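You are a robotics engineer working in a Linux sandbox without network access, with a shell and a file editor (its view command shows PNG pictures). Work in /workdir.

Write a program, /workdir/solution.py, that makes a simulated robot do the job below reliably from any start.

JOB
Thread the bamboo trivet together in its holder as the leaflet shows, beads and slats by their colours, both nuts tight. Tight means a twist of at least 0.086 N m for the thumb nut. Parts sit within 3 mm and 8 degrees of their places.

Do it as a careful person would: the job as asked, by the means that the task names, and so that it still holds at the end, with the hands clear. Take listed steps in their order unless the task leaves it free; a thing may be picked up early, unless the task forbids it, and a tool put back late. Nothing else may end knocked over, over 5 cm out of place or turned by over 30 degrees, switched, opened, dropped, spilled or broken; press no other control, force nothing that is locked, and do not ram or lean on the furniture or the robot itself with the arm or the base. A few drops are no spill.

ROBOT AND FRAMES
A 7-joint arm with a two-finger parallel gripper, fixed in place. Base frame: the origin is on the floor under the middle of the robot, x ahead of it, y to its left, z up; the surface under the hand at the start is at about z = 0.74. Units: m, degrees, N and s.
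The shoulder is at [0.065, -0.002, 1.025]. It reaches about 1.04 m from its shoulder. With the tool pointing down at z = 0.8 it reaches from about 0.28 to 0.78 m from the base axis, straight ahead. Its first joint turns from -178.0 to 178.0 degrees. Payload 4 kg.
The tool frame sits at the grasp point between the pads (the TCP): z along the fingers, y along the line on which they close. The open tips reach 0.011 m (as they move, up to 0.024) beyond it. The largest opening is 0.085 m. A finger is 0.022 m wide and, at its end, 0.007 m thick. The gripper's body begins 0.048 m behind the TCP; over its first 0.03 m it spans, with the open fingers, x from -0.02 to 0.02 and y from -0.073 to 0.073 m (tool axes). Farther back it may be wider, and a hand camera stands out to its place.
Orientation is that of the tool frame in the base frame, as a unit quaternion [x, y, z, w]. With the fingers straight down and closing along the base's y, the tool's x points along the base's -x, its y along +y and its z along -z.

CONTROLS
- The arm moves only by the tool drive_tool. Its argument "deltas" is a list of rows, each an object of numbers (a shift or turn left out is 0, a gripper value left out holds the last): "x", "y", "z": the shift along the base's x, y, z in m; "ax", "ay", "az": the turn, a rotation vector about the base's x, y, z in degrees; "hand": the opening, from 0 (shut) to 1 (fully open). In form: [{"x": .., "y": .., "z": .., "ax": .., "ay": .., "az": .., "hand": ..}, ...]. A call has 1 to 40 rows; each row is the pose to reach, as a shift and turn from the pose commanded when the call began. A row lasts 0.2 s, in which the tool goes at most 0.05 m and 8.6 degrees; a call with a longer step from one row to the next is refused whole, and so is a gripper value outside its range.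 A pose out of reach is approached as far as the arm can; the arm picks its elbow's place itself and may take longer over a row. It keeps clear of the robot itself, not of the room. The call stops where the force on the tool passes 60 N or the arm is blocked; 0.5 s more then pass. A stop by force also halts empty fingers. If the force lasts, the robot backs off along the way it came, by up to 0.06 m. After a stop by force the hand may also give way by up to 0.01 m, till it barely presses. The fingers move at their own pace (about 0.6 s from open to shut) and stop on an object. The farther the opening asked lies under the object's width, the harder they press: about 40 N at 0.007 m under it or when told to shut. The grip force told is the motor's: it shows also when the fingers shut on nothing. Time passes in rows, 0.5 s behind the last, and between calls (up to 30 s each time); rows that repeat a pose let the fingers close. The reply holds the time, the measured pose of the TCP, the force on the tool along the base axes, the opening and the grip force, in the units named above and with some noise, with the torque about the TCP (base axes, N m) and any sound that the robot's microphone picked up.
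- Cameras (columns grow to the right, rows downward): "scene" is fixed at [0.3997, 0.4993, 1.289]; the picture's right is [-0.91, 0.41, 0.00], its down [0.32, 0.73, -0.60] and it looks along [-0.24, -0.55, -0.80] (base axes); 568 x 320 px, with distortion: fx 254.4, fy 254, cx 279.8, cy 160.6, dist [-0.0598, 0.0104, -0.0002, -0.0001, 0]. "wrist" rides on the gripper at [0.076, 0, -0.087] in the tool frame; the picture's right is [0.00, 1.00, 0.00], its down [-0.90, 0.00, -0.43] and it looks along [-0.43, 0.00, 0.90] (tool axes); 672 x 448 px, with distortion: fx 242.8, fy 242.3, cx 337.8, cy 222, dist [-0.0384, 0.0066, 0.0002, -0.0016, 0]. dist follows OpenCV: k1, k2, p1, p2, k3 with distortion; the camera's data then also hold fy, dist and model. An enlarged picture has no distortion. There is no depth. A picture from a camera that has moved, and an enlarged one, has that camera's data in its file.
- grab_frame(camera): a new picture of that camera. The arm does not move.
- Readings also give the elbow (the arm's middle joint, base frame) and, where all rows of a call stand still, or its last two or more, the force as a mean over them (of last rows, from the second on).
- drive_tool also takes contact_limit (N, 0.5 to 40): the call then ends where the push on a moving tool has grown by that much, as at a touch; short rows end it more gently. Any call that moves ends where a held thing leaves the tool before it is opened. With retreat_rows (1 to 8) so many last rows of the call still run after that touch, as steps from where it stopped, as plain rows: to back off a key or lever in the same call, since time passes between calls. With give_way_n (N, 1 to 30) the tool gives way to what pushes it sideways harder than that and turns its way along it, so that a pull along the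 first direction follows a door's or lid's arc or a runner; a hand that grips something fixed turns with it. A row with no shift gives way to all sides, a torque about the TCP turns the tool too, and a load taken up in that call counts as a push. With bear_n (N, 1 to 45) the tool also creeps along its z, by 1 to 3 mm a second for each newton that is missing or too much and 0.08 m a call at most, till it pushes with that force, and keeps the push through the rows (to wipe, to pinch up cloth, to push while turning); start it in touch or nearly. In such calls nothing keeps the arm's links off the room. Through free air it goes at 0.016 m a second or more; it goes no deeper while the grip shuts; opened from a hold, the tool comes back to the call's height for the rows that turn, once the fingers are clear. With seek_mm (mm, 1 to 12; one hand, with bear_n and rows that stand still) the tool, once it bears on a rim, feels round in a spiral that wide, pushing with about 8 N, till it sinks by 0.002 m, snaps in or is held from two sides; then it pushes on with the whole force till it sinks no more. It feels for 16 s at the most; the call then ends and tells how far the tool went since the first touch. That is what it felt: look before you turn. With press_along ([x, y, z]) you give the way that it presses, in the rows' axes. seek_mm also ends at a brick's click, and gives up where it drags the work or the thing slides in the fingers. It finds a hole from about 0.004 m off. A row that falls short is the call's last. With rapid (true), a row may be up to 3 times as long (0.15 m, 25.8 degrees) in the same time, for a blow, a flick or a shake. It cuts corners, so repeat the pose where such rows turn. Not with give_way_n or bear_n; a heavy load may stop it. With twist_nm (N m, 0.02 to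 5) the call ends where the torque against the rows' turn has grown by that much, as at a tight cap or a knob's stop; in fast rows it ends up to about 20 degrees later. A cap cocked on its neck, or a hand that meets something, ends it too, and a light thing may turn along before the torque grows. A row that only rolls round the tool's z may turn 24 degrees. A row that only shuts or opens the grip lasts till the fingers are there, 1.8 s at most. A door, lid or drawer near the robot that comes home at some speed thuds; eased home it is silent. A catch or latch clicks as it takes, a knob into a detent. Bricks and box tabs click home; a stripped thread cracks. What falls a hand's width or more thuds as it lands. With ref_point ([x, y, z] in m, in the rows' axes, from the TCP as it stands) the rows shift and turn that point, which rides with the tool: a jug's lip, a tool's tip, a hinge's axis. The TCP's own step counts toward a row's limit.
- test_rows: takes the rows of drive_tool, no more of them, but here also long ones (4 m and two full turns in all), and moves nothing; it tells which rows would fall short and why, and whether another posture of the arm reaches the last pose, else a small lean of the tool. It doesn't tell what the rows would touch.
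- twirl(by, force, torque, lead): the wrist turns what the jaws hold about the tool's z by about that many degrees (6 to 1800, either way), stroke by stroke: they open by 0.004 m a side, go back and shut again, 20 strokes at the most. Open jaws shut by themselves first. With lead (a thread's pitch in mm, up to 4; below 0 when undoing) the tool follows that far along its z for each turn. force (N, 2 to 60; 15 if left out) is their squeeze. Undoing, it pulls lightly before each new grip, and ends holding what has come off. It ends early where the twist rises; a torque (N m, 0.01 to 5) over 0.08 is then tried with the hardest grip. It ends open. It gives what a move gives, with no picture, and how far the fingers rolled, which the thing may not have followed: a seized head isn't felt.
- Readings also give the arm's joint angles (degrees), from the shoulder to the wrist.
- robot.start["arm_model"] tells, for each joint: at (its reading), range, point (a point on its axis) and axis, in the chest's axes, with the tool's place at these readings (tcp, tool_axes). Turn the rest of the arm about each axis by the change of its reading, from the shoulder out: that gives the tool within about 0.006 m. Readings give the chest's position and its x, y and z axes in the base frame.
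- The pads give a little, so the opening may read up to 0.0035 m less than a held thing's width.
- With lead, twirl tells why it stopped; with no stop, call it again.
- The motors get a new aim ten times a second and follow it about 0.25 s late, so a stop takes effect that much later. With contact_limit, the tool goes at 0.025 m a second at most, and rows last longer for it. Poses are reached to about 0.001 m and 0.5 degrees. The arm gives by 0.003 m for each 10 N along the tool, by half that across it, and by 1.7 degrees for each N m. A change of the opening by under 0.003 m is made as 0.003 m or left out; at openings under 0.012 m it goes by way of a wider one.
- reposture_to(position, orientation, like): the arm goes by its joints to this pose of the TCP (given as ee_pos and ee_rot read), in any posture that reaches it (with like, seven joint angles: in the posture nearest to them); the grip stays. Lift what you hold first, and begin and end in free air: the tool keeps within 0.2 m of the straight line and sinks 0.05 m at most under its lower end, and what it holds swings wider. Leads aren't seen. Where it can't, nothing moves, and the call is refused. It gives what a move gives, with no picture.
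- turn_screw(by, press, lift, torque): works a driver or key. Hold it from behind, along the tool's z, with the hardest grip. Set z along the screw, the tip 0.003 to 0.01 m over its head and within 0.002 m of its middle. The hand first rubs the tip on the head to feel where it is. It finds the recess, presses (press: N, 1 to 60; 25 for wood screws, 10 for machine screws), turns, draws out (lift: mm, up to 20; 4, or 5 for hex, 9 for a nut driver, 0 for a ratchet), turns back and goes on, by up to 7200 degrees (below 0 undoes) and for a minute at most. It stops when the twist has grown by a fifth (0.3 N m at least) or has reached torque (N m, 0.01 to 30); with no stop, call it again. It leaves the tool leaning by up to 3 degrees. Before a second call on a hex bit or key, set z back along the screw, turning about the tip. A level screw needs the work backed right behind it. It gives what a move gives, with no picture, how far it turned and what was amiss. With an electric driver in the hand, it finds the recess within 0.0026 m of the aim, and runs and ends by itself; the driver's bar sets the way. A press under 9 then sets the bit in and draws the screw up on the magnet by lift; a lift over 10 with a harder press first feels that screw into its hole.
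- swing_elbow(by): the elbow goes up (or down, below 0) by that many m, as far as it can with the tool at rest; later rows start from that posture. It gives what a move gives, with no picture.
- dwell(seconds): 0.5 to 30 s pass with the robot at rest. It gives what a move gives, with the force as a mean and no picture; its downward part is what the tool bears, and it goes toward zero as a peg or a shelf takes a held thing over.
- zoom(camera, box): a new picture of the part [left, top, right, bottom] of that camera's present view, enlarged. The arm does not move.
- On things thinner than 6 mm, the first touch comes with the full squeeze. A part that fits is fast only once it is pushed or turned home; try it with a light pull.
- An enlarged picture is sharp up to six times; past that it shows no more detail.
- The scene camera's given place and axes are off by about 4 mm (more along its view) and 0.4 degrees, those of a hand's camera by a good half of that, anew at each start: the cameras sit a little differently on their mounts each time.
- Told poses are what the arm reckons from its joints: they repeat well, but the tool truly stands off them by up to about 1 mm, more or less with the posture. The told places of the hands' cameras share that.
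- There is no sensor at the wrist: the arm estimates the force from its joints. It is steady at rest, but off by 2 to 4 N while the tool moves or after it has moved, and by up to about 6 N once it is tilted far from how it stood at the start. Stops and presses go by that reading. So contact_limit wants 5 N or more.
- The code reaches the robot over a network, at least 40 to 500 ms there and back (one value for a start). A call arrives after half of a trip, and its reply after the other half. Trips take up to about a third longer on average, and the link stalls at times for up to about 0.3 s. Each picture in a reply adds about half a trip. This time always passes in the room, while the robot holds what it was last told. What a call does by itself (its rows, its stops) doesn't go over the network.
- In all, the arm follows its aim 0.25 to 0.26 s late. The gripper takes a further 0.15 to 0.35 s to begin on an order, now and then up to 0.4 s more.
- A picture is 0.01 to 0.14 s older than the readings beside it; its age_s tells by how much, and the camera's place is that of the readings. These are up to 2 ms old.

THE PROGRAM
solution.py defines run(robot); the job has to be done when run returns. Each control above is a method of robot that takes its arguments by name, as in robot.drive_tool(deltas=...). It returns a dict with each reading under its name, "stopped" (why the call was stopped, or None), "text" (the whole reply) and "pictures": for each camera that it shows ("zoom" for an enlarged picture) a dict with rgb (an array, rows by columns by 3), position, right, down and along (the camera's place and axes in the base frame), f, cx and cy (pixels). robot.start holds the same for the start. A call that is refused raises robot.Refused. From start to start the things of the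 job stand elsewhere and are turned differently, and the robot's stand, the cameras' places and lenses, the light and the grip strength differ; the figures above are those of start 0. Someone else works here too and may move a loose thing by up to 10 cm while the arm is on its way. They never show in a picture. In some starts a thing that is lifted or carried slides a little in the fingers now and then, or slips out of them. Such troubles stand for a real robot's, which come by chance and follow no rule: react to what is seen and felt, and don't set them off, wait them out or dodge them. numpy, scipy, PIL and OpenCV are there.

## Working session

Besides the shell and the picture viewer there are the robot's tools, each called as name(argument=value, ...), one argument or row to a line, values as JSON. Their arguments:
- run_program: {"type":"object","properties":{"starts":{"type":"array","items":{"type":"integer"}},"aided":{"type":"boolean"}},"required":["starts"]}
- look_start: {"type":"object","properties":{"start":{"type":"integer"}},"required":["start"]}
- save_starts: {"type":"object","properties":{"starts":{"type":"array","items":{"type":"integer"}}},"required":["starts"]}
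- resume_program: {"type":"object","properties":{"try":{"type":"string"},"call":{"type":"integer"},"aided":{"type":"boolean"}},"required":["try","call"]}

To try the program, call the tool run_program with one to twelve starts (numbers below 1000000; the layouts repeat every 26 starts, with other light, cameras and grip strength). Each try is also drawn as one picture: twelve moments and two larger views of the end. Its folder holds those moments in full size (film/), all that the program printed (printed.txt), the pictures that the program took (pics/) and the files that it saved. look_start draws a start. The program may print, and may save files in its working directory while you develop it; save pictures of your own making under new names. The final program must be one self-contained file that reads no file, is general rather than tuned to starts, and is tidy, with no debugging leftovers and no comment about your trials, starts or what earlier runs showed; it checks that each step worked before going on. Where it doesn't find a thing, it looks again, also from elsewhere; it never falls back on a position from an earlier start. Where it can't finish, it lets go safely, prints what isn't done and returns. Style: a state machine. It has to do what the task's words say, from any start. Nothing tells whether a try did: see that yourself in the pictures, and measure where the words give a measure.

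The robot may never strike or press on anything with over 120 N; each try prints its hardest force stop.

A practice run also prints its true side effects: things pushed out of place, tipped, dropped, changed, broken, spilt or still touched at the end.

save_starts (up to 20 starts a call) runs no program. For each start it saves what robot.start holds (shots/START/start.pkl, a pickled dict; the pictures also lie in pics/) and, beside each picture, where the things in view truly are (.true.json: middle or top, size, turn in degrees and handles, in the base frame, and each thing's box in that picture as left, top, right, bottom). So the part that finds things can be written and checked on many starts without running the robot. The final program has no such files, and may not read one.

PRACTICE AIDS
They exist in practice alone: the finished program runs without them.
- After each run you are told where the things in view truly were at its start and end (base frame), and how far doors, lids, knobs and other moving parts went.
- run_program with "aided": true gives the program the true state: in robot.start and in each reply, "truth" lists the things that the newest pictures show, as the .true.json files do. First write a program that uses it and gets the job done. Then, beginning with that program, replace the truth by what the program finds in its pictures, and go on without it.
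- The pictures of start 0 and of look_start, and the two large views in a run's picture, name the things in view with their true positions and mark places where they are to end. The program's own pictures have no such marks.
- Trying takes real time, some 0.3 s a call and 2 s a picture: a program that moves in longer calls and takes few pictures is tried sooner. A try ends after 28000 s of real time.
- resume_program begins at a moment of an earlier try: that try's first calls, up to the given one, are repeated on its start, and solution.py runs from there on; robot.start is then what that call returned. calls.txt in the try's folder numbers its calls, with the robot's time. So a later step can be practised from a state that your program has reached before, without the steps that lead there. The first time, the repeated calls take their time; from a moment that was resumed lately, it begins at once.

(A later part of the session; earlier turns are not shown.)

```bash
cd /workdir/dev && cat src/a_head.py src/e_arm.py && cat build.sh && cat ed.py
```

```text
"""Threads the slatted bamboo trivet together in its holder and tightens both thumb nuts.

Everything is found with the wrist camera by fitting the outlines of the known parts to the
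pictures. Units are metres, degrees and newtons; poses are given in the robot's base frame.
"""
from contextlib import suppress
from dataclasses import dataclass
from enum import Enum, auto
from functools import partial
from itertools import permutations, product

import cv2
import numpy as np
from scipy import ndimage, optimize
from scipy.spatial.transform import Rotation

# ------------------------------------------------------------------------------------ the kit

CREAM, BLACK, DARK, PALE, NUT = "cream bead", "black bead", "dark slat", "pale slat", "thumb nut"
LEAFLET_STEPS = (CREAM, DARK, BLACK, PALE, CREAM, DARK, BLACK, PALE, NUT)

TABLE = 0.740
BOARD_TOP = TABLE + 0.008
FRAME_TOP = TABLE + 0.026          # upper face of the slat that carries the rods
ROD_TIP = TABLE + 0.169
ROD_SHOULDER = TABLE + 0.156       # the thread ends here in a small step
ROD_OFFSET = 0.055                 # of either rod, and of a slat's holes, from the middle

BEADS, SLATS = (CREAM, BLACK), (DARK, PALE)

# Half sizes in each thing's own frame; a part's z runs along its holes, a nut's to its closed end.
HALF = {**dict.fromkeys(BEADS, np.array([0.007, 0.007, 0.007])),
        **dict.fromkeys(SLATS, np.array([0.079, 0.007, 0.010])),
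        NUT: np.array([0.0075, 0.0075, 0.0065])}
BOARD_HALF = np.array([0.115, 0.055, 0.004])
LEAFLET_HALF = np.array([0.0, 0.210, 0.152])
LEAFLET_LEAN = 29.0

# Half length, half width and top of the holder's lugs, foot and socket.
HOLDER_BLOCKS = (((0.116, 0.014), TABLE + 0.009), ((0.095, 0.032), TABLE + 0.007), ((0.090, 0.019), FRAME_TOP))

# Light, red and yellow tones as against the table's.
TONES = {"table": (0.0, 0.0, 0.0), "shade": (-0.35, -0.04, -0.07), "holder": (-0.7, -0.04, -0.1),
         "board": (-0.32, -0.21, -0.14), DARK: (-0.75, 0.18, 0.05), PALE: (-0.2, 0.18, 0.31),
         NUT: (-0.43, 0.17, 0.69)}

X, Y, Z = np.eye(3)
CORNERS = np.array(list(product((1, -1), repeat=3)))


# ----------------------------------------------------------------------------------- geometry

def unit(v):
    return v / np.linalg.norm(v)


def turn(vector):
    """Rotation matrix for a rotation vector in degrees."""
    return cv2.Rodrigues(np.radians(np.asarray(vector, float)))[0]


def squared(rotation):
    """The nearest rotation that has one of its axes plumb."""
    axis = rotation[:, np.argmax(np.abs(rotation[2]))]
    return Rotation.align_vectors([Z], [axis * np.sign(axis[2])])[0].as_matrix() @ rotation


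def heading(v):
    return np.degrees(np.arctan2(v[1], v[0]))


def angle_between(a, b):
    return np.degrees(np.arctan2(np.linalg.norm(np.cross(a, b)), a @ b))


def wrap(angle, period=360.0):
    return (angle + period / 2) % period - period / 2


def at_height(p, z):
    return np.array([p[0], p[1], z])


def gap(a, b):
    """Level distance between two points."""
    return np.hypot(a[0] - b[0], a[1] - b[1])


@dataclass(eq=False)
class Pose:
    p: np.ndarray
    r: np.ndarray

    def place(self, points):
        return np.asarray(points) @ self.r.T + self.p

    def local(self, points):
        return (np.asarray(points) - self.p) @ self.r

    def __matmul__(self, other):
        return Pose(self.place(other.p), self.r @ other.r)

    def inverse(self):
        return Pose(-self.p @ self.r, self.r.T)

    def shifted(self, by):
        return Pose(self.p + by, self.r)


def turned_by(a, b):
    """The angle between the attitudes of two poses."""
    return np.degrees(np.arccos(np.clip((np.trace(a.r.T @ b.r) - 1) / 2, -1, 1)))


def level(p, yaw=0.0):
    return Pose(np.array(p, float), turn(yaw * Z))


@dataclass(eq=False)
class Box:
    pose: Pose
    half: np.ndarray

    def distance(self, points):
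        beyond = np.abs(self.pose.local(points)) - self.half
        return np.linalg.norm(np.maximum(beyond, 0), axis=-1) + np.minimum(beyond.max(axis=-1), 0)

    def corners(self, margin=0.0):
        return self.pose.place(CORNERS * (np.asarray(self.half) + margin))

    def spine(self):
        return self.pose.place(np.outer(np.linspace(-1, 1, 9), self.half * X))


@dataclass(eq=False)
class Part:
    kind: str
    pose: Pose
    score: float = 1.0

    @property
    def box(self):
        return Box(self.pose, HALF[self.kind])

    @property
    def is_stray(self):
        """Whether it is a bead or nut that has fallen onto the work."""
        return self.kind not in SLATS and self.pose.p[2] > FRAME_TOP

    def width(self, direction):
        """Its size between pads that close along the direction; a slat turns square to them."""
        shares = np.abs(direction @ self.pose.r)
        if self.kind in SLATS:
            return 2 * HALF[self.kind][np.argmax(shares)]
        return 2 * HALF[self.kind][1:] @ (np.hypot(*shares[:2]), shares[2])

    @property
    def turns_needed(self):
        """How many quarter turns in the hand it takes till the part stands as it is threaded."""
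        up = self.pose.r[2]
        if self.kind in SLATS:
            return (1, 2, 0)[np.argmax(np.abs(up))]
        return 1 if abs(up[2]) < 0.7 else 2 * int(self.kind == NUT and up[2] < 0)


# ------------------------------------------------------------------------------------ the arm

FULL_OPENING = 0.085
FINGERTIP = 0.024                  # beyond the TCP, with the fingers nearly shut
PAD_HALF = 0.011
TRAVEL_HEIGHT = ROD_TIP + 0.085
SWING_HEIGHT = ROD_TIP + 0.13      # for moves by the joints, in which the hand may sink


class Mishap(Exception):
    """A step did not go as planned."""


def attitude(yaw, tilt=0.0, roll=0.0):
    """The hand pointing down with its camera toward yaw; a tilt above 0 brings the camera on top."""
    return turn(yaw * Z) @ turn(roll * X) @ turn(-tilt * Y) @ turn(180 * X)


def attitude_angles(rotation):
    yaw, roll, pitch = Rotation.from_matrix(rotation @ turn(180 * X)).as_euler("ZXY", degrees=True)
    return np.array([yaw, -pitch, roll])


def camera_pose(picture):
    axes = np.column_stack([picture["right"], picture["down"], picture["along"]])
    return Pose(np.array(picture["position"]), Rotation.from_matrix(axes).as_matrix())


class Arm:
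    """Moves the hand through absolute poses and takes pictures with its camera."""

    UPPER_ARM, FOREARM, HAND = 0.4208, 0.3143, 0.3095

    def __init__(self, robot):
        self.robot, self.reply = robot, robot.start
        self.aim = self.pose
        self.lens = robot.start["pictures"]["wrist"]
        self.mount = self.pose.inverse() @ camera_pose(self.lens)
        self.mount_error = level((0, 0, 0))
        joints = robot.start["arm_model"]["point"]
        self.shoulder = at_height(joints[0], joints[1][2]) + robot.start["chest position"]

    @property
    def pose(self):
        return Pose(np.array(self.reply["ee_pos"]), Rotation.from_quat(self.reply["ee_rot"]).as_matrix())

    @property
    def holding(self):
        return self.reply["grip_force"] > 5 and 0.008 < self.reply["grip_width"] < 0.025

    def call(self, control, **arguments):
        self.reply = {**self.reply, **getattr(self.robot, control)(**arguments)}
        return self.reply

    def bearing(self, p):
        return heading(p - self.shoulder)

    def wrist(self, tool):
        return tool.p - self.HAND * tool.r[:, 2] - self.shoulder

    def reaches(self, tool):
        wrist = self.wrist(tool)
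        span = np.linalg.norm(wrist)
        if not 0.285 < span < 0.718 or np.hypot(*wrist[:2]) < 0.2:
            return False
        bend = np.arccos((span ** 2 + self.UPPER_ARM ** 2 - self.FOREARM ** 2) / (2 * span * self.UPPER_ARM))
        elbow = turn(np.degrees(bend) * unit(np.cross(wrist, Z))) @ wrist * self.UPPER_ARM / span
        twist = wrap(attitude_angles(tool.r)[0] - heading(wrist))
        return angle_between(wrist - elbow, tool.r[:, 2]) < 110 and abs(twist) < 150

    def within_reach(self, tool):
        """The nearest pose at the same height and in the same attitude that the arm reaches."""
        outward = unit(at_height(self.wrist(tool), 0))
        options = (tool.shifted(outward * by) for by in sorted(np.arange(-25, 13) / 100, key=abs))
        return next(filter(self.reaches, options), tool)

    def above(self, tool, height=TRAVEL_HEIGHT):
        return self.within_reach(Pose(at_height(tool.p, max(tool.p[2], height)), tool.r))

    def crossing(self, goal, height, step=0.035):
        """The poses that lead from over the present place to over the goal, nowhere below this height."""
        start = self.above(self.aim, height)
        return [start] + [self.within_reach(pose) for pose in self.path(start, self.above(goal, height), step)]

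    def path(self, start, goal, step):
        """Poses along a straight line, turning the way that keeps the last joint within its range."""
        ends = np.array([attitude_angles(pose.r) for pose in (start, goal)])
        bearings = np.array([heading(self.wrist(pose)) for pose in (start, goal)])
        short_way = wrap(ends[1, 0] - ends[0, 0])
        ends[:, 0] = ends[0, 0] + (0, short_way) if abs(short_way) < 40 else bearings + wrap(ends[:, 0] - bearings)
        count = int(max(np.linalg.norm(goal.p - start.p) / step, np.linalg.norm(ends[1] - ends[0]) / 7.0)) + 1
        return [Pose(p, attitude(*angles))
                for p, angles in zip(np.linspace(start.p, goal.p, count + 1), np.linspace(*ends, count + 1))][1:]

    def move(self, *goals, step=0.04, opening=None, limit=None):
        """Goes through the goals. With a force limit, returns whether a touch ended the move."""
        poses = [pose for start, goal in zip((self.aim,) + goals, goals) for pose in self.path(start, goal, step)]
        hand = {} if opening is None else {"hand": opening / FULL_OPENING}
        guard = {} if limit is None else {"contact_limit": limit}
        for first in range(0, len(poses), 24):
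            chunk = poses[first:first + 24]
            rows = [{**self.row(pose), **hand} for pose in chunk + chunk[-1:]]
            stopped = self.call("drive_tool", deltas=rows, **guard)["stopped"]
            if stopped:
                self.aim = self.pose
                if limit is None:
                    raise Mishap(stopped)
                return True
            self.aim = chunk[-1]
            if not self.is_at(self.aim):
                break
        self.follow(0.35)
        return False

    def row(self, pose):
        rotation = Rotation.from_matrix(pose.r @ self.aim.r.T).as_rotvec(degrees=True)
        return dict(zip(("x", "y", "z", "ax", "ay", "az"), map(float, (*(pose.p - self.aim.p), *rotation))))

    def follow(self, share):
        """Draws the reckoned aim toward the measured pose, so that no offset builds up between them."""
        error = np.array(list(self.row(self.pose).values()))
        if np.linalg.norm(error[:3]) > 0.004 or np.linalg.norm(error[3:]) > 2:
            share = 1.0
        self.aim = Pose(self.aim.p + share * error[:3], turn(share * error[3:]) @ self.aim.r)

    def is_at(self, tool):
        return np.linalg.norm(self.pose.p - tool.p) < 0.004 and turned_by(self.pose, tool) < 2.6

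    def reposture(self, tool):
        """Goes to a pose in free air by the joints, with the elbow up, if there is such a way."""
        bearing = heading(self.wrist(tool))
        like = [bearing, 20, 0, 90, 0, 60, wrap(attitude_angles(tool.r)[0] - bearing)]
        with suppress(self.robot.Refused):
            self.call("reposture_to", position=tool.p.tolist(), like=list(map(float, like)),
                      orientation=Rotation.from_matrix(tool.r).as_quat().tolist())
            self.aim = tool if self.is_at(tool) else self.pose

    def rise(self, height=TRAVEL_HEIGHT):
        if self.aim.p[2] < height - 0.005:
            self.move(self.above(self.aim, height))

    def is_cramped(self):
        """Whether the posture wants mending; while the hand is low, that is put off as long as may be."""
        limits = (82, 75, 160, 168) if self.aim.p[2] < TRAVEL_HEIGHT - 0.01 else (82, 40, 110, 160)
        return np.any(np.abs(self.reply["joint angles"])[[1, 2, 4, 6]] > limits)

    def go(self, goal, opening=None, height=TRAVEL_HEIGHT):
        """Goes to the goal by way of this height, and into a better posture if that is needed."""
        self.rise(height)
        if not self.is_cramped():
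            self.move(*self.crossing(goal, height), opening=opening)
        if self.is_cramped() or not self.is_at(self.above(goal, height)):
            self.rise(SWING_HEIGHT)
            self.reposture(self.aim)
            self.move(*self.crossing(goal, SWING_HEIGHT), opening=opening)
            if not self.is_at(self.above(goal, SWING_HEIGHT)):
                self.reposture(self.above(goal, SWING_HEIGHT))
            if not self.is_at(self.above(goal, SWING_HEIGHT)):
                raise Mishap("the arm fell short of its goal")
        if not self.is_at(goal):
            self.move(goal)

    def open_to(self, opening):
        self.call("drive_tool", deltas=[{"hand": opening / FULL_OPENING}] * 3)

    def shut(self):
        self.open_to(0.0)

    def zoom(self, box):
        picture = self.call("zoom", camera="wrist", box=[int(round(edge)) for edge in box])["pictures"]["zoom"]
        return View(np.asarray(picture["rgb"]), camera_pose(picture) @ self.mount_error,
                    picture["f"], (picture["cx"], picture["cy"]))

    def look(self, point, radius):
        """An enlarged picture that takes in a ball round the point."""
        q = (self.pose @ self.mount @ self.mount_error).local(point)
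        offset = q[:2] / q[2]
        square, (k1, k2) = offset @ offset, self.lens["dist"][:2]
        middle = self.lens["f"] * offset * (1 + k1 * square + k2 * square ** 2) + (self.lens["cx"], self.lens["cy"])
        size = np.array(self.lens["rgb"].shape[1::-1])
        half = size * np.clip(self.lens["f"] * radius / q[2] / size[1], 1 / 12, 1 / 2.1)
        middle = np.clip(middle, half, size - half)
        return self.zoom((*(middle - half), *(middle + half)))

    def wide_look(self):
        picture = self.call("grab_frame", camera="wrist")["pictures"]["wrist"]
        f, fy, cx, cy = (self.lens[key] for key in ("f", "fy", "cx", "cy"))
        lens, ideal = (np.array([[f, 0, cx], [0, down, cy], [0, 0, 1]]) for down in (fy, f))
        rgb = cv2.undistort(np.asarray(picture["rgb"]), lens, np.array(self.lens["dist"]), None, ideal)
        return View(rgb, camera_pose(picture) @ self.mount_error, f, (cx, cy))


#!/bin/bash
# build.sh dev [extra.py] | final
cd /workdir/dev
if [ "$1" = final ]; then cat src/[a-h]_*.py | grep -v '#D$' > ../solution.py; else cat src/[a-h]_*.py src/z_dev.py $2 > ../solution.py; fi
python3 -m py_compile ../solution.py && rm -rf ../__pycache__; wc -l ../solution.py
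import re
def sub(f,a,b):
    p='/workdir/dev/src/'+f;s=open(p).read();assert s.count(a)==1,(f,s.count(a),a[:60]);open(p,'w').write(s.replace(a,b))
def setdef(f,name,new):
    """replace a top-level def/class or a method (new carries its own indentation)"""
    p='/workdir/dev/src/'+f;s=open(p).read();m=list(re.finditer(r'^( *)(def|class) '+name+r'\b',s,re.M));assert len(m)==1,(name,len(m));m=m[0]
    n=len(m[1]);e=re.compile(r'\n+(?=^ {0,%d}[^ \n)])|\n*\Z'%n,re.M).search(s,m.end())
    if new: s=s[:m.start()]+new.strip('\n')+s[e.start():]
    else: s=s[:m.start()].rstrip('\n')+s[e.start():]
    open(p,'w').write(s)
```

```bash
cd /workdir && ls; ls tries 2>/dev/null | tail -15; cat dev/src/z_dev.py; cat dev/s7.py
```

```text
dev
pics
runs
shots
solution.py
start0


import pickle, time
from PIL import Image
np.set_printoptions(precision=2, suppress=True, linewidth=200)
LIMIT = 2200
LOG = open('log.txt', 'w')
def fmt(a):
    if isinstance(a, Part): return f"<{a.kind} {np.round(a.pose.p*1000,1).tolist()} t{a.turns_needed} h{heading(a.pose.r[:, 2 if a.kind not in SLATS else 0]):.0f} s{a.score:.2f}>"
    return f'{a:.4g}' if isinstance(a, (float, np.floating)) else str(a)
def dbg(*a): print(*map(fmt, a), file=LOG, flush=True)
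class Spy:
    def __init__(s, robot): s.r = robot; s.start = robot.start; s.Refused = robot.Refused; s.n = 0; s.meta = {}; s.job = None; s.last = dict(robot.start)
    def __getattr__(s, name):
        def f(**k):
            r = getattr(s.r, name)(**k); s.n += 1; s.last.update(r)
            if s.last['clock'] > LIMIT: raise TimeoutError
            known = ('clock', 'ee_pos', 'ee_rot', 'wrist_force', 'mean force', 'torque', 'grip_width', 'grip_force', 'joint angles', 'elbow', 'joints allow', 'chest')
            if name in ('zoom', 'grab_frame'):
                p = list(r['pictures'].values())[-1]; n = f'p{s.n:03d}'; Image.fromarray(p['rgb']).save(n + '.jpg', quality=95, subsampling=0)
                s.meta[n] = dict(p, rgb=None, state={k: v for k, v in s.last.items() if k not in ('pictures', 'truth')}, truth=r.get('truth'))
                T = [t for t in r.get('truth') or [] if np.linalg.norm(np.array(t['centre']) - s.last['ee_pos']) < .075 and t['name'] in HALF]
                dbg(f'  #{s.n}', name, *[(t['name'], t['centre'], t['yaw'], t['tilt']) for t in T])
            else:
                e = attitude_angles(Rotation.from_quat(r['ee_rot']).as_matrix())
                dbg(f'  #{s.n}', r['clock'], name[:5], len(k.get('deltas', [])), np.round(np.array(r['ee_pos']) * 1000, 1).tolist(), e.round(1).tolist(), 'F', r['wrist_force'], 'w', r['grip_width'], r['grip_force'], 'q', [int(a) for a in r['joint angles']], *[l[:260] for l in r['text'].split('\n') if not l.startswith(known)])
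            return {k: v for k, v in r.items() if k != 'truth'}
        return f
def run(robot):
    spy = Spy(robot)
    try:
        if 'RESUME' in globals(): RESUME(spy)
        else:
            spy.job = Assembly(spy)
            if 'SETUP' in globals(): SETUP(spy.job)
            spy.job.run()
    except TimeoutError: print('DEV LIMIT')
    finally:
        j = spy.job
        spy.meta['mount'] = (j.arm.mount_error.p, j.arm.mount_error.r)
        spy.meta['bench'] = [q and (q.p, q.r) for q in (j.bench.leaflet, j.bench.board, j.bench.frame)]
        pickle.dump(spy.meta, open('data.pkl', 'wb'))
LIMIT = 3600
def SETUP(job):
    """practice only: some beads and nuts are left standing on the uppermost slat"""
    spy, arm = job.robot, job.arm
    rng = np.random.default_rng(int(spy.start['pictures']['wrist']['rgb'].sum()))
    done = set()
    def staged(method):
        def f():
            if job.kind in SLATS or len(job.todo) in done or (job.kind != NUT and rng.random() < .5):
                done.add(len(job.todo)); return method()
            done.add(len(job.todo)); side = job.todo[0][1]; fr = job.bench.frame
            yaw = heading(fr.r[:, 0]) - 90
            along = rng.uniform(.011, .019) if job.kind == NUT and rng.random() < .7 else -.055 + rng.uniform(-.01, .01)
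            if job.kind == NUT: yaw -= 90
            p = at_height(job.line.p + fr.r @ (side * along, rng.uniform(-.004, .004), 0), job.bench.stack_top + HALF[job.kind][2] + .0005)
            hold = Hold(job.tool_at(p, yaw), .022)
            if not job.planner.fits(hold, job.bench.obstacles(), .001): return method()
            arm.go(arm.above(hold.tool)); arm.move(hold.tool, step=.004, limit=6); arm.open_to(.022); arm.rise(); arm.shut()
            dbg('DROP', job.kind, p * 1000)
            raise Mishap(f'staged {job.kind} {len(job.todo)}')
        return f
    job.thread, job.set_nut = staged(job.thread), staged(job.set_nut)
```

```bash
cd /workdir && ls runs | tail -16; ls runs/*10424*; cat runs/*10424*/printed.txt; diff <(cat dev/src/[a-h]_*.py | grep -v '#D$') solution.py && echo same; grep -n "" runs/*10424*/calls.txt | tail -120 | cut -c1-220
```

```text
045_start7822
047_start7805
047_start7809
047_start7822
048_start10401
048_start10402
048_start10405
048_start10407
048_start10410
048_start10412
048_start10415
048_start10416
048_start10419
048_start10423
048_start10424
048_start10425
calls.txt
film
film.png
pics
printed.txt
solution.py
approach: no dark slat shows where one was seen
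set_nut: the nut did not sink onto the rod
align: the rod's tip was not made out
park: stopped in row 6: the force on the tool passed its limit at 86 N (the readings are from after the stop); the commanded pose is now the measured one
park: stopped in row 6: the force on the tool passed its limit at 93 N (the readings are from after the stop); the commanded pose is now the measured one
park: stopped in row 6: the force on the tool passed its limit at 92 N (the readings are from after the stop); the commanded pose is now the measured one
park: stopped in row 23: the force on the tool passed its limit at 65 N (the readings are from after the stop); the commanded pose is now the measured one
park: stopped in row 7: the force on the tool passed its limit at 76 N (the readings are from after the stop); the commanded pose is now the measured one
park: stopped in row 4: the force on the tool passed its limit at 62 N (the readings are from after the stop); the commanded pose is now the measured one
align: the rod's tip was not made out
align: the rod's tip was not made out
align: the rod's tip was not made out
align: the rod's tip was not made out
Not done: thumb nut, thumb nut.
same
493:493 991.2 s drive_tool
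494:494 991.5 s zoom
495:495 992.0 s zoom
496:496 992.4 s zoom
497:497 992.8 s zoom
498:498 995.6 s drive_tool
499:499 995.8 s zoom
500:500 996.3 s zoom
501:501 996.7 s zoom
502:502 997.1 s zoom
503:503 1001.4 s drive_tool
504:504 1001.6 s zoom
505:505 1002.0 s zoom
506:506 1002.4 s zoom
507:507 1002.8 s zoom
508:508 1005.4 s drive_tool
509:509 1005.6 s zoom
510:510 1006.0 s zoom
511:511 1006.4 s zoom
512:512 1006.9 s zoom
513:513 1025.1 s drive_tool
514:514 1026.2 s drive_tool
515:515 1026.5 s zoom
516:516 1028.0 s drive_tool
517:517 1030.8 s drive_tool
518:518 1032.8 s drive_tool
519:519 1033.1 s zoom
520:520 1036.4 s drive_tool
521:521 1038.3 s drive_tool
522:522 1040.1 s drive_tool
523:523 1041.7 s drive_tool
524:524 1043.5 s drive_tool
525:525 1046.9 s drive_tool
526:526 1047.1 s zoom
527:527 1048.7 s drive_tool
528:528 1049.1 s zoom
529:529 1050.6 s drive_tool
530:530 1050.9 s zoom
531:531 1053.0 s dwell
532:532 1055.0 s drive_tool
533:533 1056.1 s drive_tool
534:534 1058.3 s drive_tool
535:535 1058.7 s zoom
536:536 1060.3 s drive_tool
537:537 1060.6 s zoom
538:538 1062.1 s drive_tool
539:539 1062.3 s zoom
540:540 1064.5 s dwell
541:541 1066.5 s drive_tool
542:542 1067.6 s drive_tool
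543:543 1070.9 s drive_tool
544:544 1072.6 s drive_tool
545:545 1075.6 s drive_tool
546:546 1077.6 s drive_tool
547:547 1079.2 s drive_tool
548:548 1081.3 s drive_tool
549:549 1085.8 s drive_tool
550:550 1091.8 s reposture_to
551:551 1093.2 s drive_tool
552:552 1093.5 s grab_frame
553:553 1095.7 s reposture_to
554:554 1099.4 s drive_tool
555:555 1099.7 s zoom
556:556 1100.0 s zoom
557:557 1100.4 s zoom
558:558 1100.8 s zoom
559:559 1103.5 s drive_tool
560:560 1103.8 s zoom
561:561 1104.2 s zoom
562:562 1104.6 s zoom
563:563 1105.0 s zoom
564:564 1109.5 s drive_tool
565:565 1109.8 s zoom
566:566 1110.2 s zoom
567:567 1110.6 s zoom
568:568 1111.1 s zoom
569:569 1113.8 s drive_tool
570:570 1114.0 s zoom
571:571 1114.5 s zoom
572:572 1114.9 s zoom
573:573 1115.3 s zoom
574:574 1130.9 s drive_tool
575:575 1131.2 s zoom
576:576 1136.7 s drive_tool
577:577 1138.1 s drive_tool
578:578 1140.3 s reposture_to
579:579 1141.7 s drive_tool
580:580 1143.9 s drive_tool
581:581 1144.2 s zoom
582:582 1146.7 s drive_tool
583:583 1148.7 s drive_tool
584:584 1150.7 s drive_tool
585:585 1152.2 s drive_tool
586:586 1154.3 s drive_tool
587:587 1160.1 s drive_tool
588:588 1161.4 s drive_tool
589:589 1161.7 s zoom
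590:590 1163.3 s drive_tool
591:591 1163.5 s zoom
592:592 1165.1 s drive_tool
593:593 1165.3 s zoom
594:594 1167.5 s dwell
595:595 1169.5 s drive_tool
596:596 1170.7 s drive_tool
597:597 1172.4 s drive_tool
598:598 1172.7 s zoom
599:599 1174.3 s drive_tool
600:600 1174.6 s zoom
601:601 1176.1 s drive_tool
602:602 1176.4 s zoom
603:603 1178.6 s dwell
604:604 1180.5 s drive_tool
605:605 1181.7 s drive_tool
606:606 1183.9 s drive_tool
607:607 1185.7 s drive_tool
608:608 1188.7 s drive_tool
609:609 1190.5 s drive_tool
610:610 1192.1 s drive_tool
611:611 1194.0 s drive_tool
612:612 1197.1 s drive_tool
```

```bash
cd /workdir/dev && cat src/f_plan.py
```

```text
# ----------------------------------------------------------------------------------- planning

# With these tilts a part is threaded; a bead's puts the camera straight over its bore.
WORKING_TILT = {**dict.fromkeys(BEADS, 37), **dict.fromkeys(SLATS, 0), NUT: 0}
TURNING_TILTS = (52, -38)          # a quarter turn apart, and both clear of the table
HOVER = 0.04


@dataclass(eq=False)
class Hold:
    tool: Pose
    opening: float

    @property
    def hover(self):
        return self.tool.shifted(HOVER * Z)

    @property
    def lowest(self):
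        middles, radii = hand_balls(self.opening)
        return np.min(self.tool.place(middles)[:, 2] - radii)

    def shuts_freely(self, width, boxes, margin):
        """Whether the pads can close to this width without catching one of the boxes."""
        sides = np.linspace(width / 2 - margin, self.opening / 2, 6)
        swept = self.tool.place(list(product(np.linspace(-1, 1, 11) * (PAD_HALF + margin), (*sides, *-sides),
                                             FINGERTIP - np.linspace(0.001, 0.009, 4))))
        swept[:, 2] = np.maximum(swept[:, 2], self.lowest + 0.001)
        return all(box.distance(swept).min() > 0 for box in boxes)


def hand_balls(opening):
    """Middles and radii of balls that fill the hand and the wrist, in the tool frame."""
    w = 500 * opening
    half = [(x, w + 3.75, z, 3.75) for x in (-8, 0, 8) for z in (20.5, 13, 6, -1, -9)]
    half += [(x, y, z, r) for x in (-6, 6) for y, z, r in
             ((w + 8, 4, 7), (w + 13, -8, 8), (w + 22, -30, 13), (46, -46, 14), (56, -62, 14), (54, -80, 14))]
    half += [(0, 25, -68, 20), (55, 28, -155, 24)]
    middle = [(0, 0, -68, 20), (83, 0, -101, 21), (55, 0, -122, 14), (-38, 0, -100, 22), (55, 0, -155, 24)]
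    middle += [(0, 0, -115, 42)] + [(0, 0, z, 47) for z in range(-150, -320, -40)]
    balls = np.vstack([half, np.multiply(half, (1, -1, 1, 1)), middle]) / 1000
    return balls[:, :3], balls[:, 3]


def grasp(part, yaw, tilt, roll=0.0, ahead=0.0):
    """The tool pose that takes a resting part as low as the fingertips may go."""
    rotation = attitude(yaw, tilt, roll)
    depth = min(np.abs(part.pose.r[2]) @ HALF[part.kind] - 0.0023, 0.007)
    across = -0.00011 * tilt if part.turns_needed else np.clip(-0.000175 * tilt, -0.007, 0.007)
    droop = max(-rotation[2] @ (x - across, y, 0) for x in (-PAD_HALF, PAD_HALF) for y in (-0.02, 0.02))
    along = FINGERTIP + (depth - droop) / rotation[2, 2]
    return Pose(part.pose.p + turn(yaw * Z) @ X * ahead - rotation @ (across, 0, along), rotation)


def working_grip(kind):
    """The pose, in the tool frame, of a part that is held for threading."""
    return grasp(Part(kind, level((0, 0, 0))), 0, WORKING_TILT[kind]).inverse()


class Planner:
    """Chooses hand poses that the arm reaches without touching anything."""

    def __init__(self, arm, bench):
        self.arm, self.bench = arm, bench
        self.failed = []           # tool poses at which taking or setting down went wrong

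    def fits(self, hold, boxes, margin):
        return self.arm.reaches(hold.tool) and self.arm.reaches(hold.hover) and self.has_room(hold, boxes, margin)

    def has_room(self, hold, boxes, margin):
        """Whether the hand can come down to this pose from travel height."""
        middles, radii = hand_balls(hold.opening)
        way = np.vstack([np.linspace(hold.tool.p, hold.hover.p, 3),
                         np.linspace(hold.hover.p, self.arm.above(hold.hover).p, 5)[1:]])
        middles = middles @ hold.tool.r.T + way[:, None] + margin * Z
        radii = radii + np.where(radii > 0.01, 0.004 + 2 * margin, margin)
        nearest_first = sorted(boxes, key=lambda box: gap(box.pose.p, hold.tool.p))
        return hold.lowest > TABLE + 0.001 and all(np.all(box.distance(middles) > radii) for box in nearest_first)

    def crossing_height(self, goal, load):
        """The least height at which the hand and its load, a box in the tool frame, pass freely to a goal."""
        middles, radii = hand_balls(0.04)
        middles, radii = np.vstack([middles, load.spine()]), np.append(radii, np.full(9, 0.01))
        boxes = self.bench.obstacles()
        for height in np.arange(min(self.arm.aim.p[2], goal.p[2]), TRAVEL_HEIGHT, 0.04):
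            balls = np.array([pose.place(middles) for pose in self.arm.crossing(goal, height, 0.015)])
            headroom = balls[..., 2] - radii - TABLE
            room = radii + np.clip(0.25 * headroom, 0.012, 0.035)
            if headroom.min() > 0.03 and all(np.all(box.distance(balls) > room) for box in boxes):
                return height
        return TRAVEL_HEIGHT

    def yaws(self, part):
        """Headings of the hand from which a part can be gripped, the easiest first."""
        bearing = self.arm.bearing(part.pose.p)
        x, y, z = part.pose.r.T
        if part.kind in SLATS:
            options = heading(z if part.turns_needed == 2 else y) + np.array([90, -90])
        elif part.turns_needed == 1:
            options = heading(z) + np.array([0, 180])
        else:
            options = bearing + np.arange(-150, 151, 10)
        return sorted(options, key=lambda yaw: abs(wrap(yaw - bearing)))

    def useful_grasps(self, part):
        """Grasps from which the part can be threaded, or else turned a quarter nearer to that."""
        if not part.turns_needed:
            return [grasp(part, yaw, WORKING_TILT[part.kind]) for yaw in self.yaws(part)]
        options = []
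        aheads = (0, 0.003, -0.003)
        for ahead, yaw, (tilt, after) in product(aheads, self.yaws(part), permutations(TURNING_TILTS)):
            turned = attitude(yaw, after) @ attitude(yaw, tilt).T @ part.pose.r
            if Part(part.kind, Pose(part.pose.p, turned)).turns_needed < part.turns_needed:
                options.append(grasp(part, yaw, tilt, ahead=ahead))
        return options

    def carrying_grasps(self, part):
        """Grasps that only serve to bring the part to a better place."""
        long = part.kind in SLATS and part.turns_needed != 1
        rolls = (0, 8, -8, 16, -16, 24, -24) if long else (0,)
        aheads = (0, 0.025, -0.025, 0.05, -0.05) if long else (0, 0.003, -0.003, 0.006, -0.006)
        on_end = part.kind in SLATS and not long
        tilts = TURNING_TILTS if on_end else (0, 10, 20, -20, 37, -37, 52)
        yaws = self.yaws(part)
        if part.turns_needed == 1 and not on_end:
            yaws += [yaw + 90 for yaw in yaws]
        options = sorted(product(yaws, tilts, rolls, aheads), key=lambda option: np.abs(option[1:]) @ (1, 4, 800))
        return [grasp(part, *option) for option in options]

    def makeshift_grasps(self, part):
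        """Grasps from any side and with the pads' edge, for a bead or nut that rests against something."""
        options = product((0.003, -0.003, 0.006, -0.006, 0.008, -0.008), (0, 20, -20, 37, -37), range(0, 360, 5))
        return [grasp(part, yaw, tilt, ahead=ahead) for ahead, tilt, yaw in options if part.kind not in SLATS]

    def failures(self, tool):
        """How often a grasp much like this one has gone wrong."""
        return sum(gap(tool.p, other.p) < 0.015 and turned_by(tool, other) < 37 for other in self.failed)

    def hold(self, part, grasps, boxes):
        """The first of the grasps that has room, if possible with a wide opening and not tried in vain."""
        rooms = ((0.016, 0.004, 0.002), (0.009, 0.003, 0.001), (0.007, 0.0005, -0.001))
        sound = [tool for tool in grasps if part.kind in SLATS or abs(tool.local(part.pose.p)[0]) < 0.0085]
        options = product(rooms, [tool for tool in sound if self.failures(tool) < 2])
        for (slack, margin, beside), tool in sorted(options, key=lambda option: self.failures(option[1])):
            width = part.width(tool.r[:, 1])
            hold = Hold(tool, max(width, 0.015) + slack)
            if self.fits(hold, boxes, margin) and hold.shuts_freely(width, boxes, beside):
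                return hold
        return None

    def pick(self, parts):
        """The part that is best taken next and the hold to take it with, or None."""
        for grasps in (self.useful_grasps, self.carrying_grasps, self.makeshift_grasps):
            for part in sorted(parts, key=lambda part: (part.score < 0.45, part.turns_needed, -part.score)):
                hold = self.hold(part, grasps(part), self.bench.obstacles(apart_from=part))
                if hold:
                    return part, hold
        return None

    def is_handy(self, part, boxes):
        """Whether the part has a useful grasp, even if it comes to lie a little askew."""
        askew = [Part(part.kind, Pose(part.pose.p, turn(by * Z) @ part.pose.r)) for by in (0, -8, 8)]
        return all(self.hold(other, self.useful_grasps(other), boxes) for other in askew)

    def parking(self, kind, grip):
        """A free place, and a hold there, to set the held part down so that it is better to take."""
        boxes = self.bench.obstacles()
        tilt = attitude_angles(self.arm.pose.r)[1]
        postures = [squared(attitude(0, new) @ grip.r) for new in (tilt, tilt + 90, tilt - 90) if -50 < new < 70]
        posture = min(postures, key=lambda r: Part(kind, Pose(np.zeros(3), r)).turns_needed)
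        start = self.arm.pose.p
        places = [np.array([x, self.bench.frame.p[1] + y, TABLE])
                  for x, y in product(np.arange(0.40, 0.73, 0.025), np.arange(-0.32, 0.58, 0.025))]
        for place in sorted(places, key=lambda p: gap(p, start) + 0.7 * abs(gap(p, self.arm.shoulder) - 0.55)):
            if gap(place, self.arm.shoulder) > 0.68 or any(box.distance(place) < 0.04 for box in boxes):
                continue
            for yaw in self.arm.bearing(place) + np.array([0, 30, -30, 60, -60, 90, -90, 120, -120]):
                part = Part(kind, self.bench.rest(kind, place, turn(yaw * Z) @ posture))
                spine = part.box.spine()
                hold = Hold(part.pose @ grip.inverse(), 0.032)
                hold.tool.p[2] += max(0.0, TABLE + 0.0025 - hold.lowest)
                if (all(box.distance(spine).min() > 0.03 for box in boxes) and self.fits(hold, boxes, 0.004)
                        and not self.failures(hold.tool) and self.is_handy(part, boxes)):
                    return part, hold
        return None

    def threading_yaw(self, grip, seat, attempt):
        """A heading with room for the hand from the rod's tip down to the seat; it varies with the attempt."""
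        boxes = [box for box in self.bench.obstacles() if gap(box.pose.p, seat) > 0.06]
        yaws = heading(self.bench.frame.r[:, 0]) - 90 + np.roll([0, -15, 15, -30, 30], -attempt)
        for yaw in yaws:
            tools = [level(at_height(seat, z), yaw) @ grip.inverse() for z in (seat[2], ROD_TIP)]
            if all(self.fits(Hold(tool, 0.026), boxes, 0.002) for tool in tools):
                return yaw
        return yaws[0]

    def vantage(self, target, eyes):
        """A tool pose that has the camera at one of the places and the target in plain view."""
        boxes = self.bench.obstacles()
        for eye, side, tilt in product(eyes, (0, 30, -30, 60, -60, 90, -90, 130, -130), (20, 37, 0, 55, 70, -20)):
            rotation = attitude(self.arm.bearing(eye) + side, tilt)
            tool = Pose(eye - rotation @ self.arm.mount.p, rotation)
            x, y, z = (tool @ self.arm.mount).local(target)
            if abs(x) < 0.8 * z and -0.65 * z < y < -0.05 * z and self.fits(Hold(tool, 0.04), boxes, 0.012):
                return tool
        raise Mishap("no place to look from")
```

```bash
cd /workdir && grep -h " twirl " runs/*/log.txt | sed -E 's/.* w ([0-9.]+) ([0-9.-]+) q.*/\1/' | sort | uniq -c; grep -h " twirl " runs/047_start7805/log.txt | cut -c1-420; grep -n "def shows_on_rods" -A32 dev/src/d_find.py; grep -n "def find_stray" -A25 dev/src/d_find.py
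```

```text
      1 0.0226
     62 0.0227
    134 0.0228
     46 0.0229
      1 0.0231
      7 0.0232
      8 0.0235
     13 0.0236
      7 0.0237
      7 0.0238
     30 0.0239
     59 0.024
     13 0.0241
     13 0.0242
  #706 1420 twirl 0 [588.7, -229.7, 933.0] [159.3, -0.4, 0.1] F [-0.1, -0.7, -1.0] w 0.024 0.1 q [-2, 45, 43, 68, -30, 76, -156] fingers rolled: 970.0 strokes: 6
  #708 1492 twirl 0 [589.1, -228.7, 931.1] [158.4, 0.3, 0.5] F [1.1, -0.4, 1.7] w 0.024 0.1 q [-1, 46, 45, 67, -31, 77, -157] fingers rolled: 900.0 strokes: 6
  #710 1519 twirl 0 [589.1, -230.2, 929.2] [-106.7, -0.4, 0.0] F [-0.1, -1.1, 1.3] w 0.0228 0.1 q [-12, 42, 23, 67, -16, 73, -71] fingers rolled: 126.0 strokes: 3 stopped: the twist at the wrist rose to the torque asked for
  #712 1532 twirl 0 [590.5, -228.9, 929.7] [-112.3, 0.0, -0.2] F [-0.1, 0.4, 0.5] w 0.0228 0.1 q [-11, 42, 24, 67, -17, 73, -77] fingers rolled: 2.0 strokes: 2 stopped: the twist at the wrist rose to the torque asked for
  #793 1739 twirl 0 [589.7, -119.5, 932.5] [159.4, -0.0, -0.0] F [1.6, 0.6, -1.0] w 0.024 0 q [11, 42, 47, 76, -30, 73, -164] fingers rolled: 790.0 strokes: 5
  #795 1811 twirl 0 [589.4, -119.2, 931.8] [159.3, -0.6, -0.1] F [-0.2, 0.0, 0.7] w 0.0228 0.1 q [12, 42, 48, 77, -31, 73, -164] fingers rolled: 900.0 strokes: 6
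  #797 1851 twirl 0 [590.0, -119.4, 930.1] [-102.3, -0.5, 0.1] F [0.8, 0.6, -0.7] w 0.024 0.1 q [0, 37, 24, 76, -16, 68, -77] fingers rolled: 296.0 strokes: 4 stopped: the twist at the wrist rose to the torque asked for
  #799 1864 twirl 0 [589.9, -119.1, 929.4] [-107.5, -0.1, -0.1] F [-1.4, 0.1, -0.1] w 0.0228 0.1 q [1, 38, 25, 76, -16, 69, -82] fingers rolled: 2.0 strokes: 2 stopped: the twist at the wrist rose to the torque asked for
203:def shows_on_rods(kind, expected, view):
204-    """Whether a part's outline shows near this pose, and it hides the rods."""
205-    pose = search(OUTLINE[kind], [expected], [view], 0.005)[1]
206-    dbg('seat', closure(OUTLINE[kind], pose, view), max(bareness(view, expected.place(side * ROD_OFFSET * X), HALF[kind][2] - 0.002) for side in ((1, -1) if kind in SLATS else (0,))), gap(pose.p, expected.p) * 1000)  #D
207-    return (closure(OUTLINE[kind], pose, view) > {PALE: 0.5, NUT: 0.38}.get(kind, 0.28)
208-            and gap(pose.p, expected.p) < 0.007 and rods_covered(kind, expected, view))
209-
210-
211-def with_closed_end(nut, view):
212-    """The nut's pose with z toward its closed end, judged by the end that faces the camera."""
213-    side = np.sign(nut.local(view.camera.p)[2])
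214-    middle, face = (np.median(view.tones(nut.place(ring(r, side * HALF[NUT][2]).mean(axis=1)))[:, 0])
215-                    for r in (0.0018, 0.0042))
216-
217-    def mouth(_eye):
218-        return ring(0.0028, side * HALF[NUT][2], count=24)
219-
220-    is_open = middle < face - 0.15 and slide(mouth, nut, view, 0.001, view.blurs(nut.p)[0])[0] > 0.4
221-    return nut if is_open == (side < 0) else Pose(nut.p, nut.r @ turn(180 * X))
222-
223-
224-class Bench:
225-    """What is known of the table and the things on it."""
226-
227-    def __init__(self):
228-        self.leaflet = self.board = self.frame = None
229-        self.parts = []
230-        self.stack_top = FRAME_TOP
231-
232-    def covers(self, p):
233-        """Whether a place belongs to this workplace, which lies around the holder."""
234-        ahead, left = (p - self.frame.p)[:2]
235-        return -0.34 < ahead and p[0] < 1.01 and -0.48 < left < 0.70
174:def find_stray(kind, side, view, bench):
175-    """The bead or nut for this side if it stands on the uppermost slat, clear of the rods and of its mate."""
176-    top = Pose(at_height(bench.frame.p, bench.stack_top + HALF[kind][2]), bench.frame.r)
177-    first_rod, second_rod = top.place(np.outer((-1, 1), ROD_OFFSET * X))
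178-    found = [(0.42, None)]
179-    for along in np.linspace(-0.072, 0.072, 19):
180-        pose = search(OUTLINE[kind], [level(top.place(along * X))], [view], 0.007)[1]
181-        if (abs(top.local(pose.p)[1]) < 0.011 and gap(pose.p, second_rod) > 0.0055
182-                and gap(pose.p, first_rod) > (0.016 if side > 0 else 0.0055)):
183-            found.append((closure(OUTLINE[kind], pose, view), Part(kind, pose)))
184-    dbg('stray', max(map(score_of, found[1:]), default=0))  #D
185-    return max(found, key=score_of)[1]
186-
187-
188-def bareness(view, middle, half):
189-    """How well both edges of a rod show over a stretch with about this middle and half length."""
190-    across, sigma = unit(np.cross(middle - view.camera.p, Z)), view.blurs(middle)[1]
191-    lines = flanks(view.camera.p - middle, 0.0025, -half, half)
192-    sums = np.array([[view.support(line + middle + shift * across, sigma) for line in lines]
193-                     for shift in np.linspace(-0.004, 0.004, 55)])
194-    return np.max(np.min(sums[..., 0] / np.maximum(sums[..., 1], 1), axis=1))
195-
196-
197-def rods_covered(kind, expected, view):
198-    """Whether the rods are hidden where a part in this pose would be."""
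199-    return all(bareness(view, expected.place(side * ROD_OFFSET * X), HALF[kind][2] - 0.002) < 0.27
```

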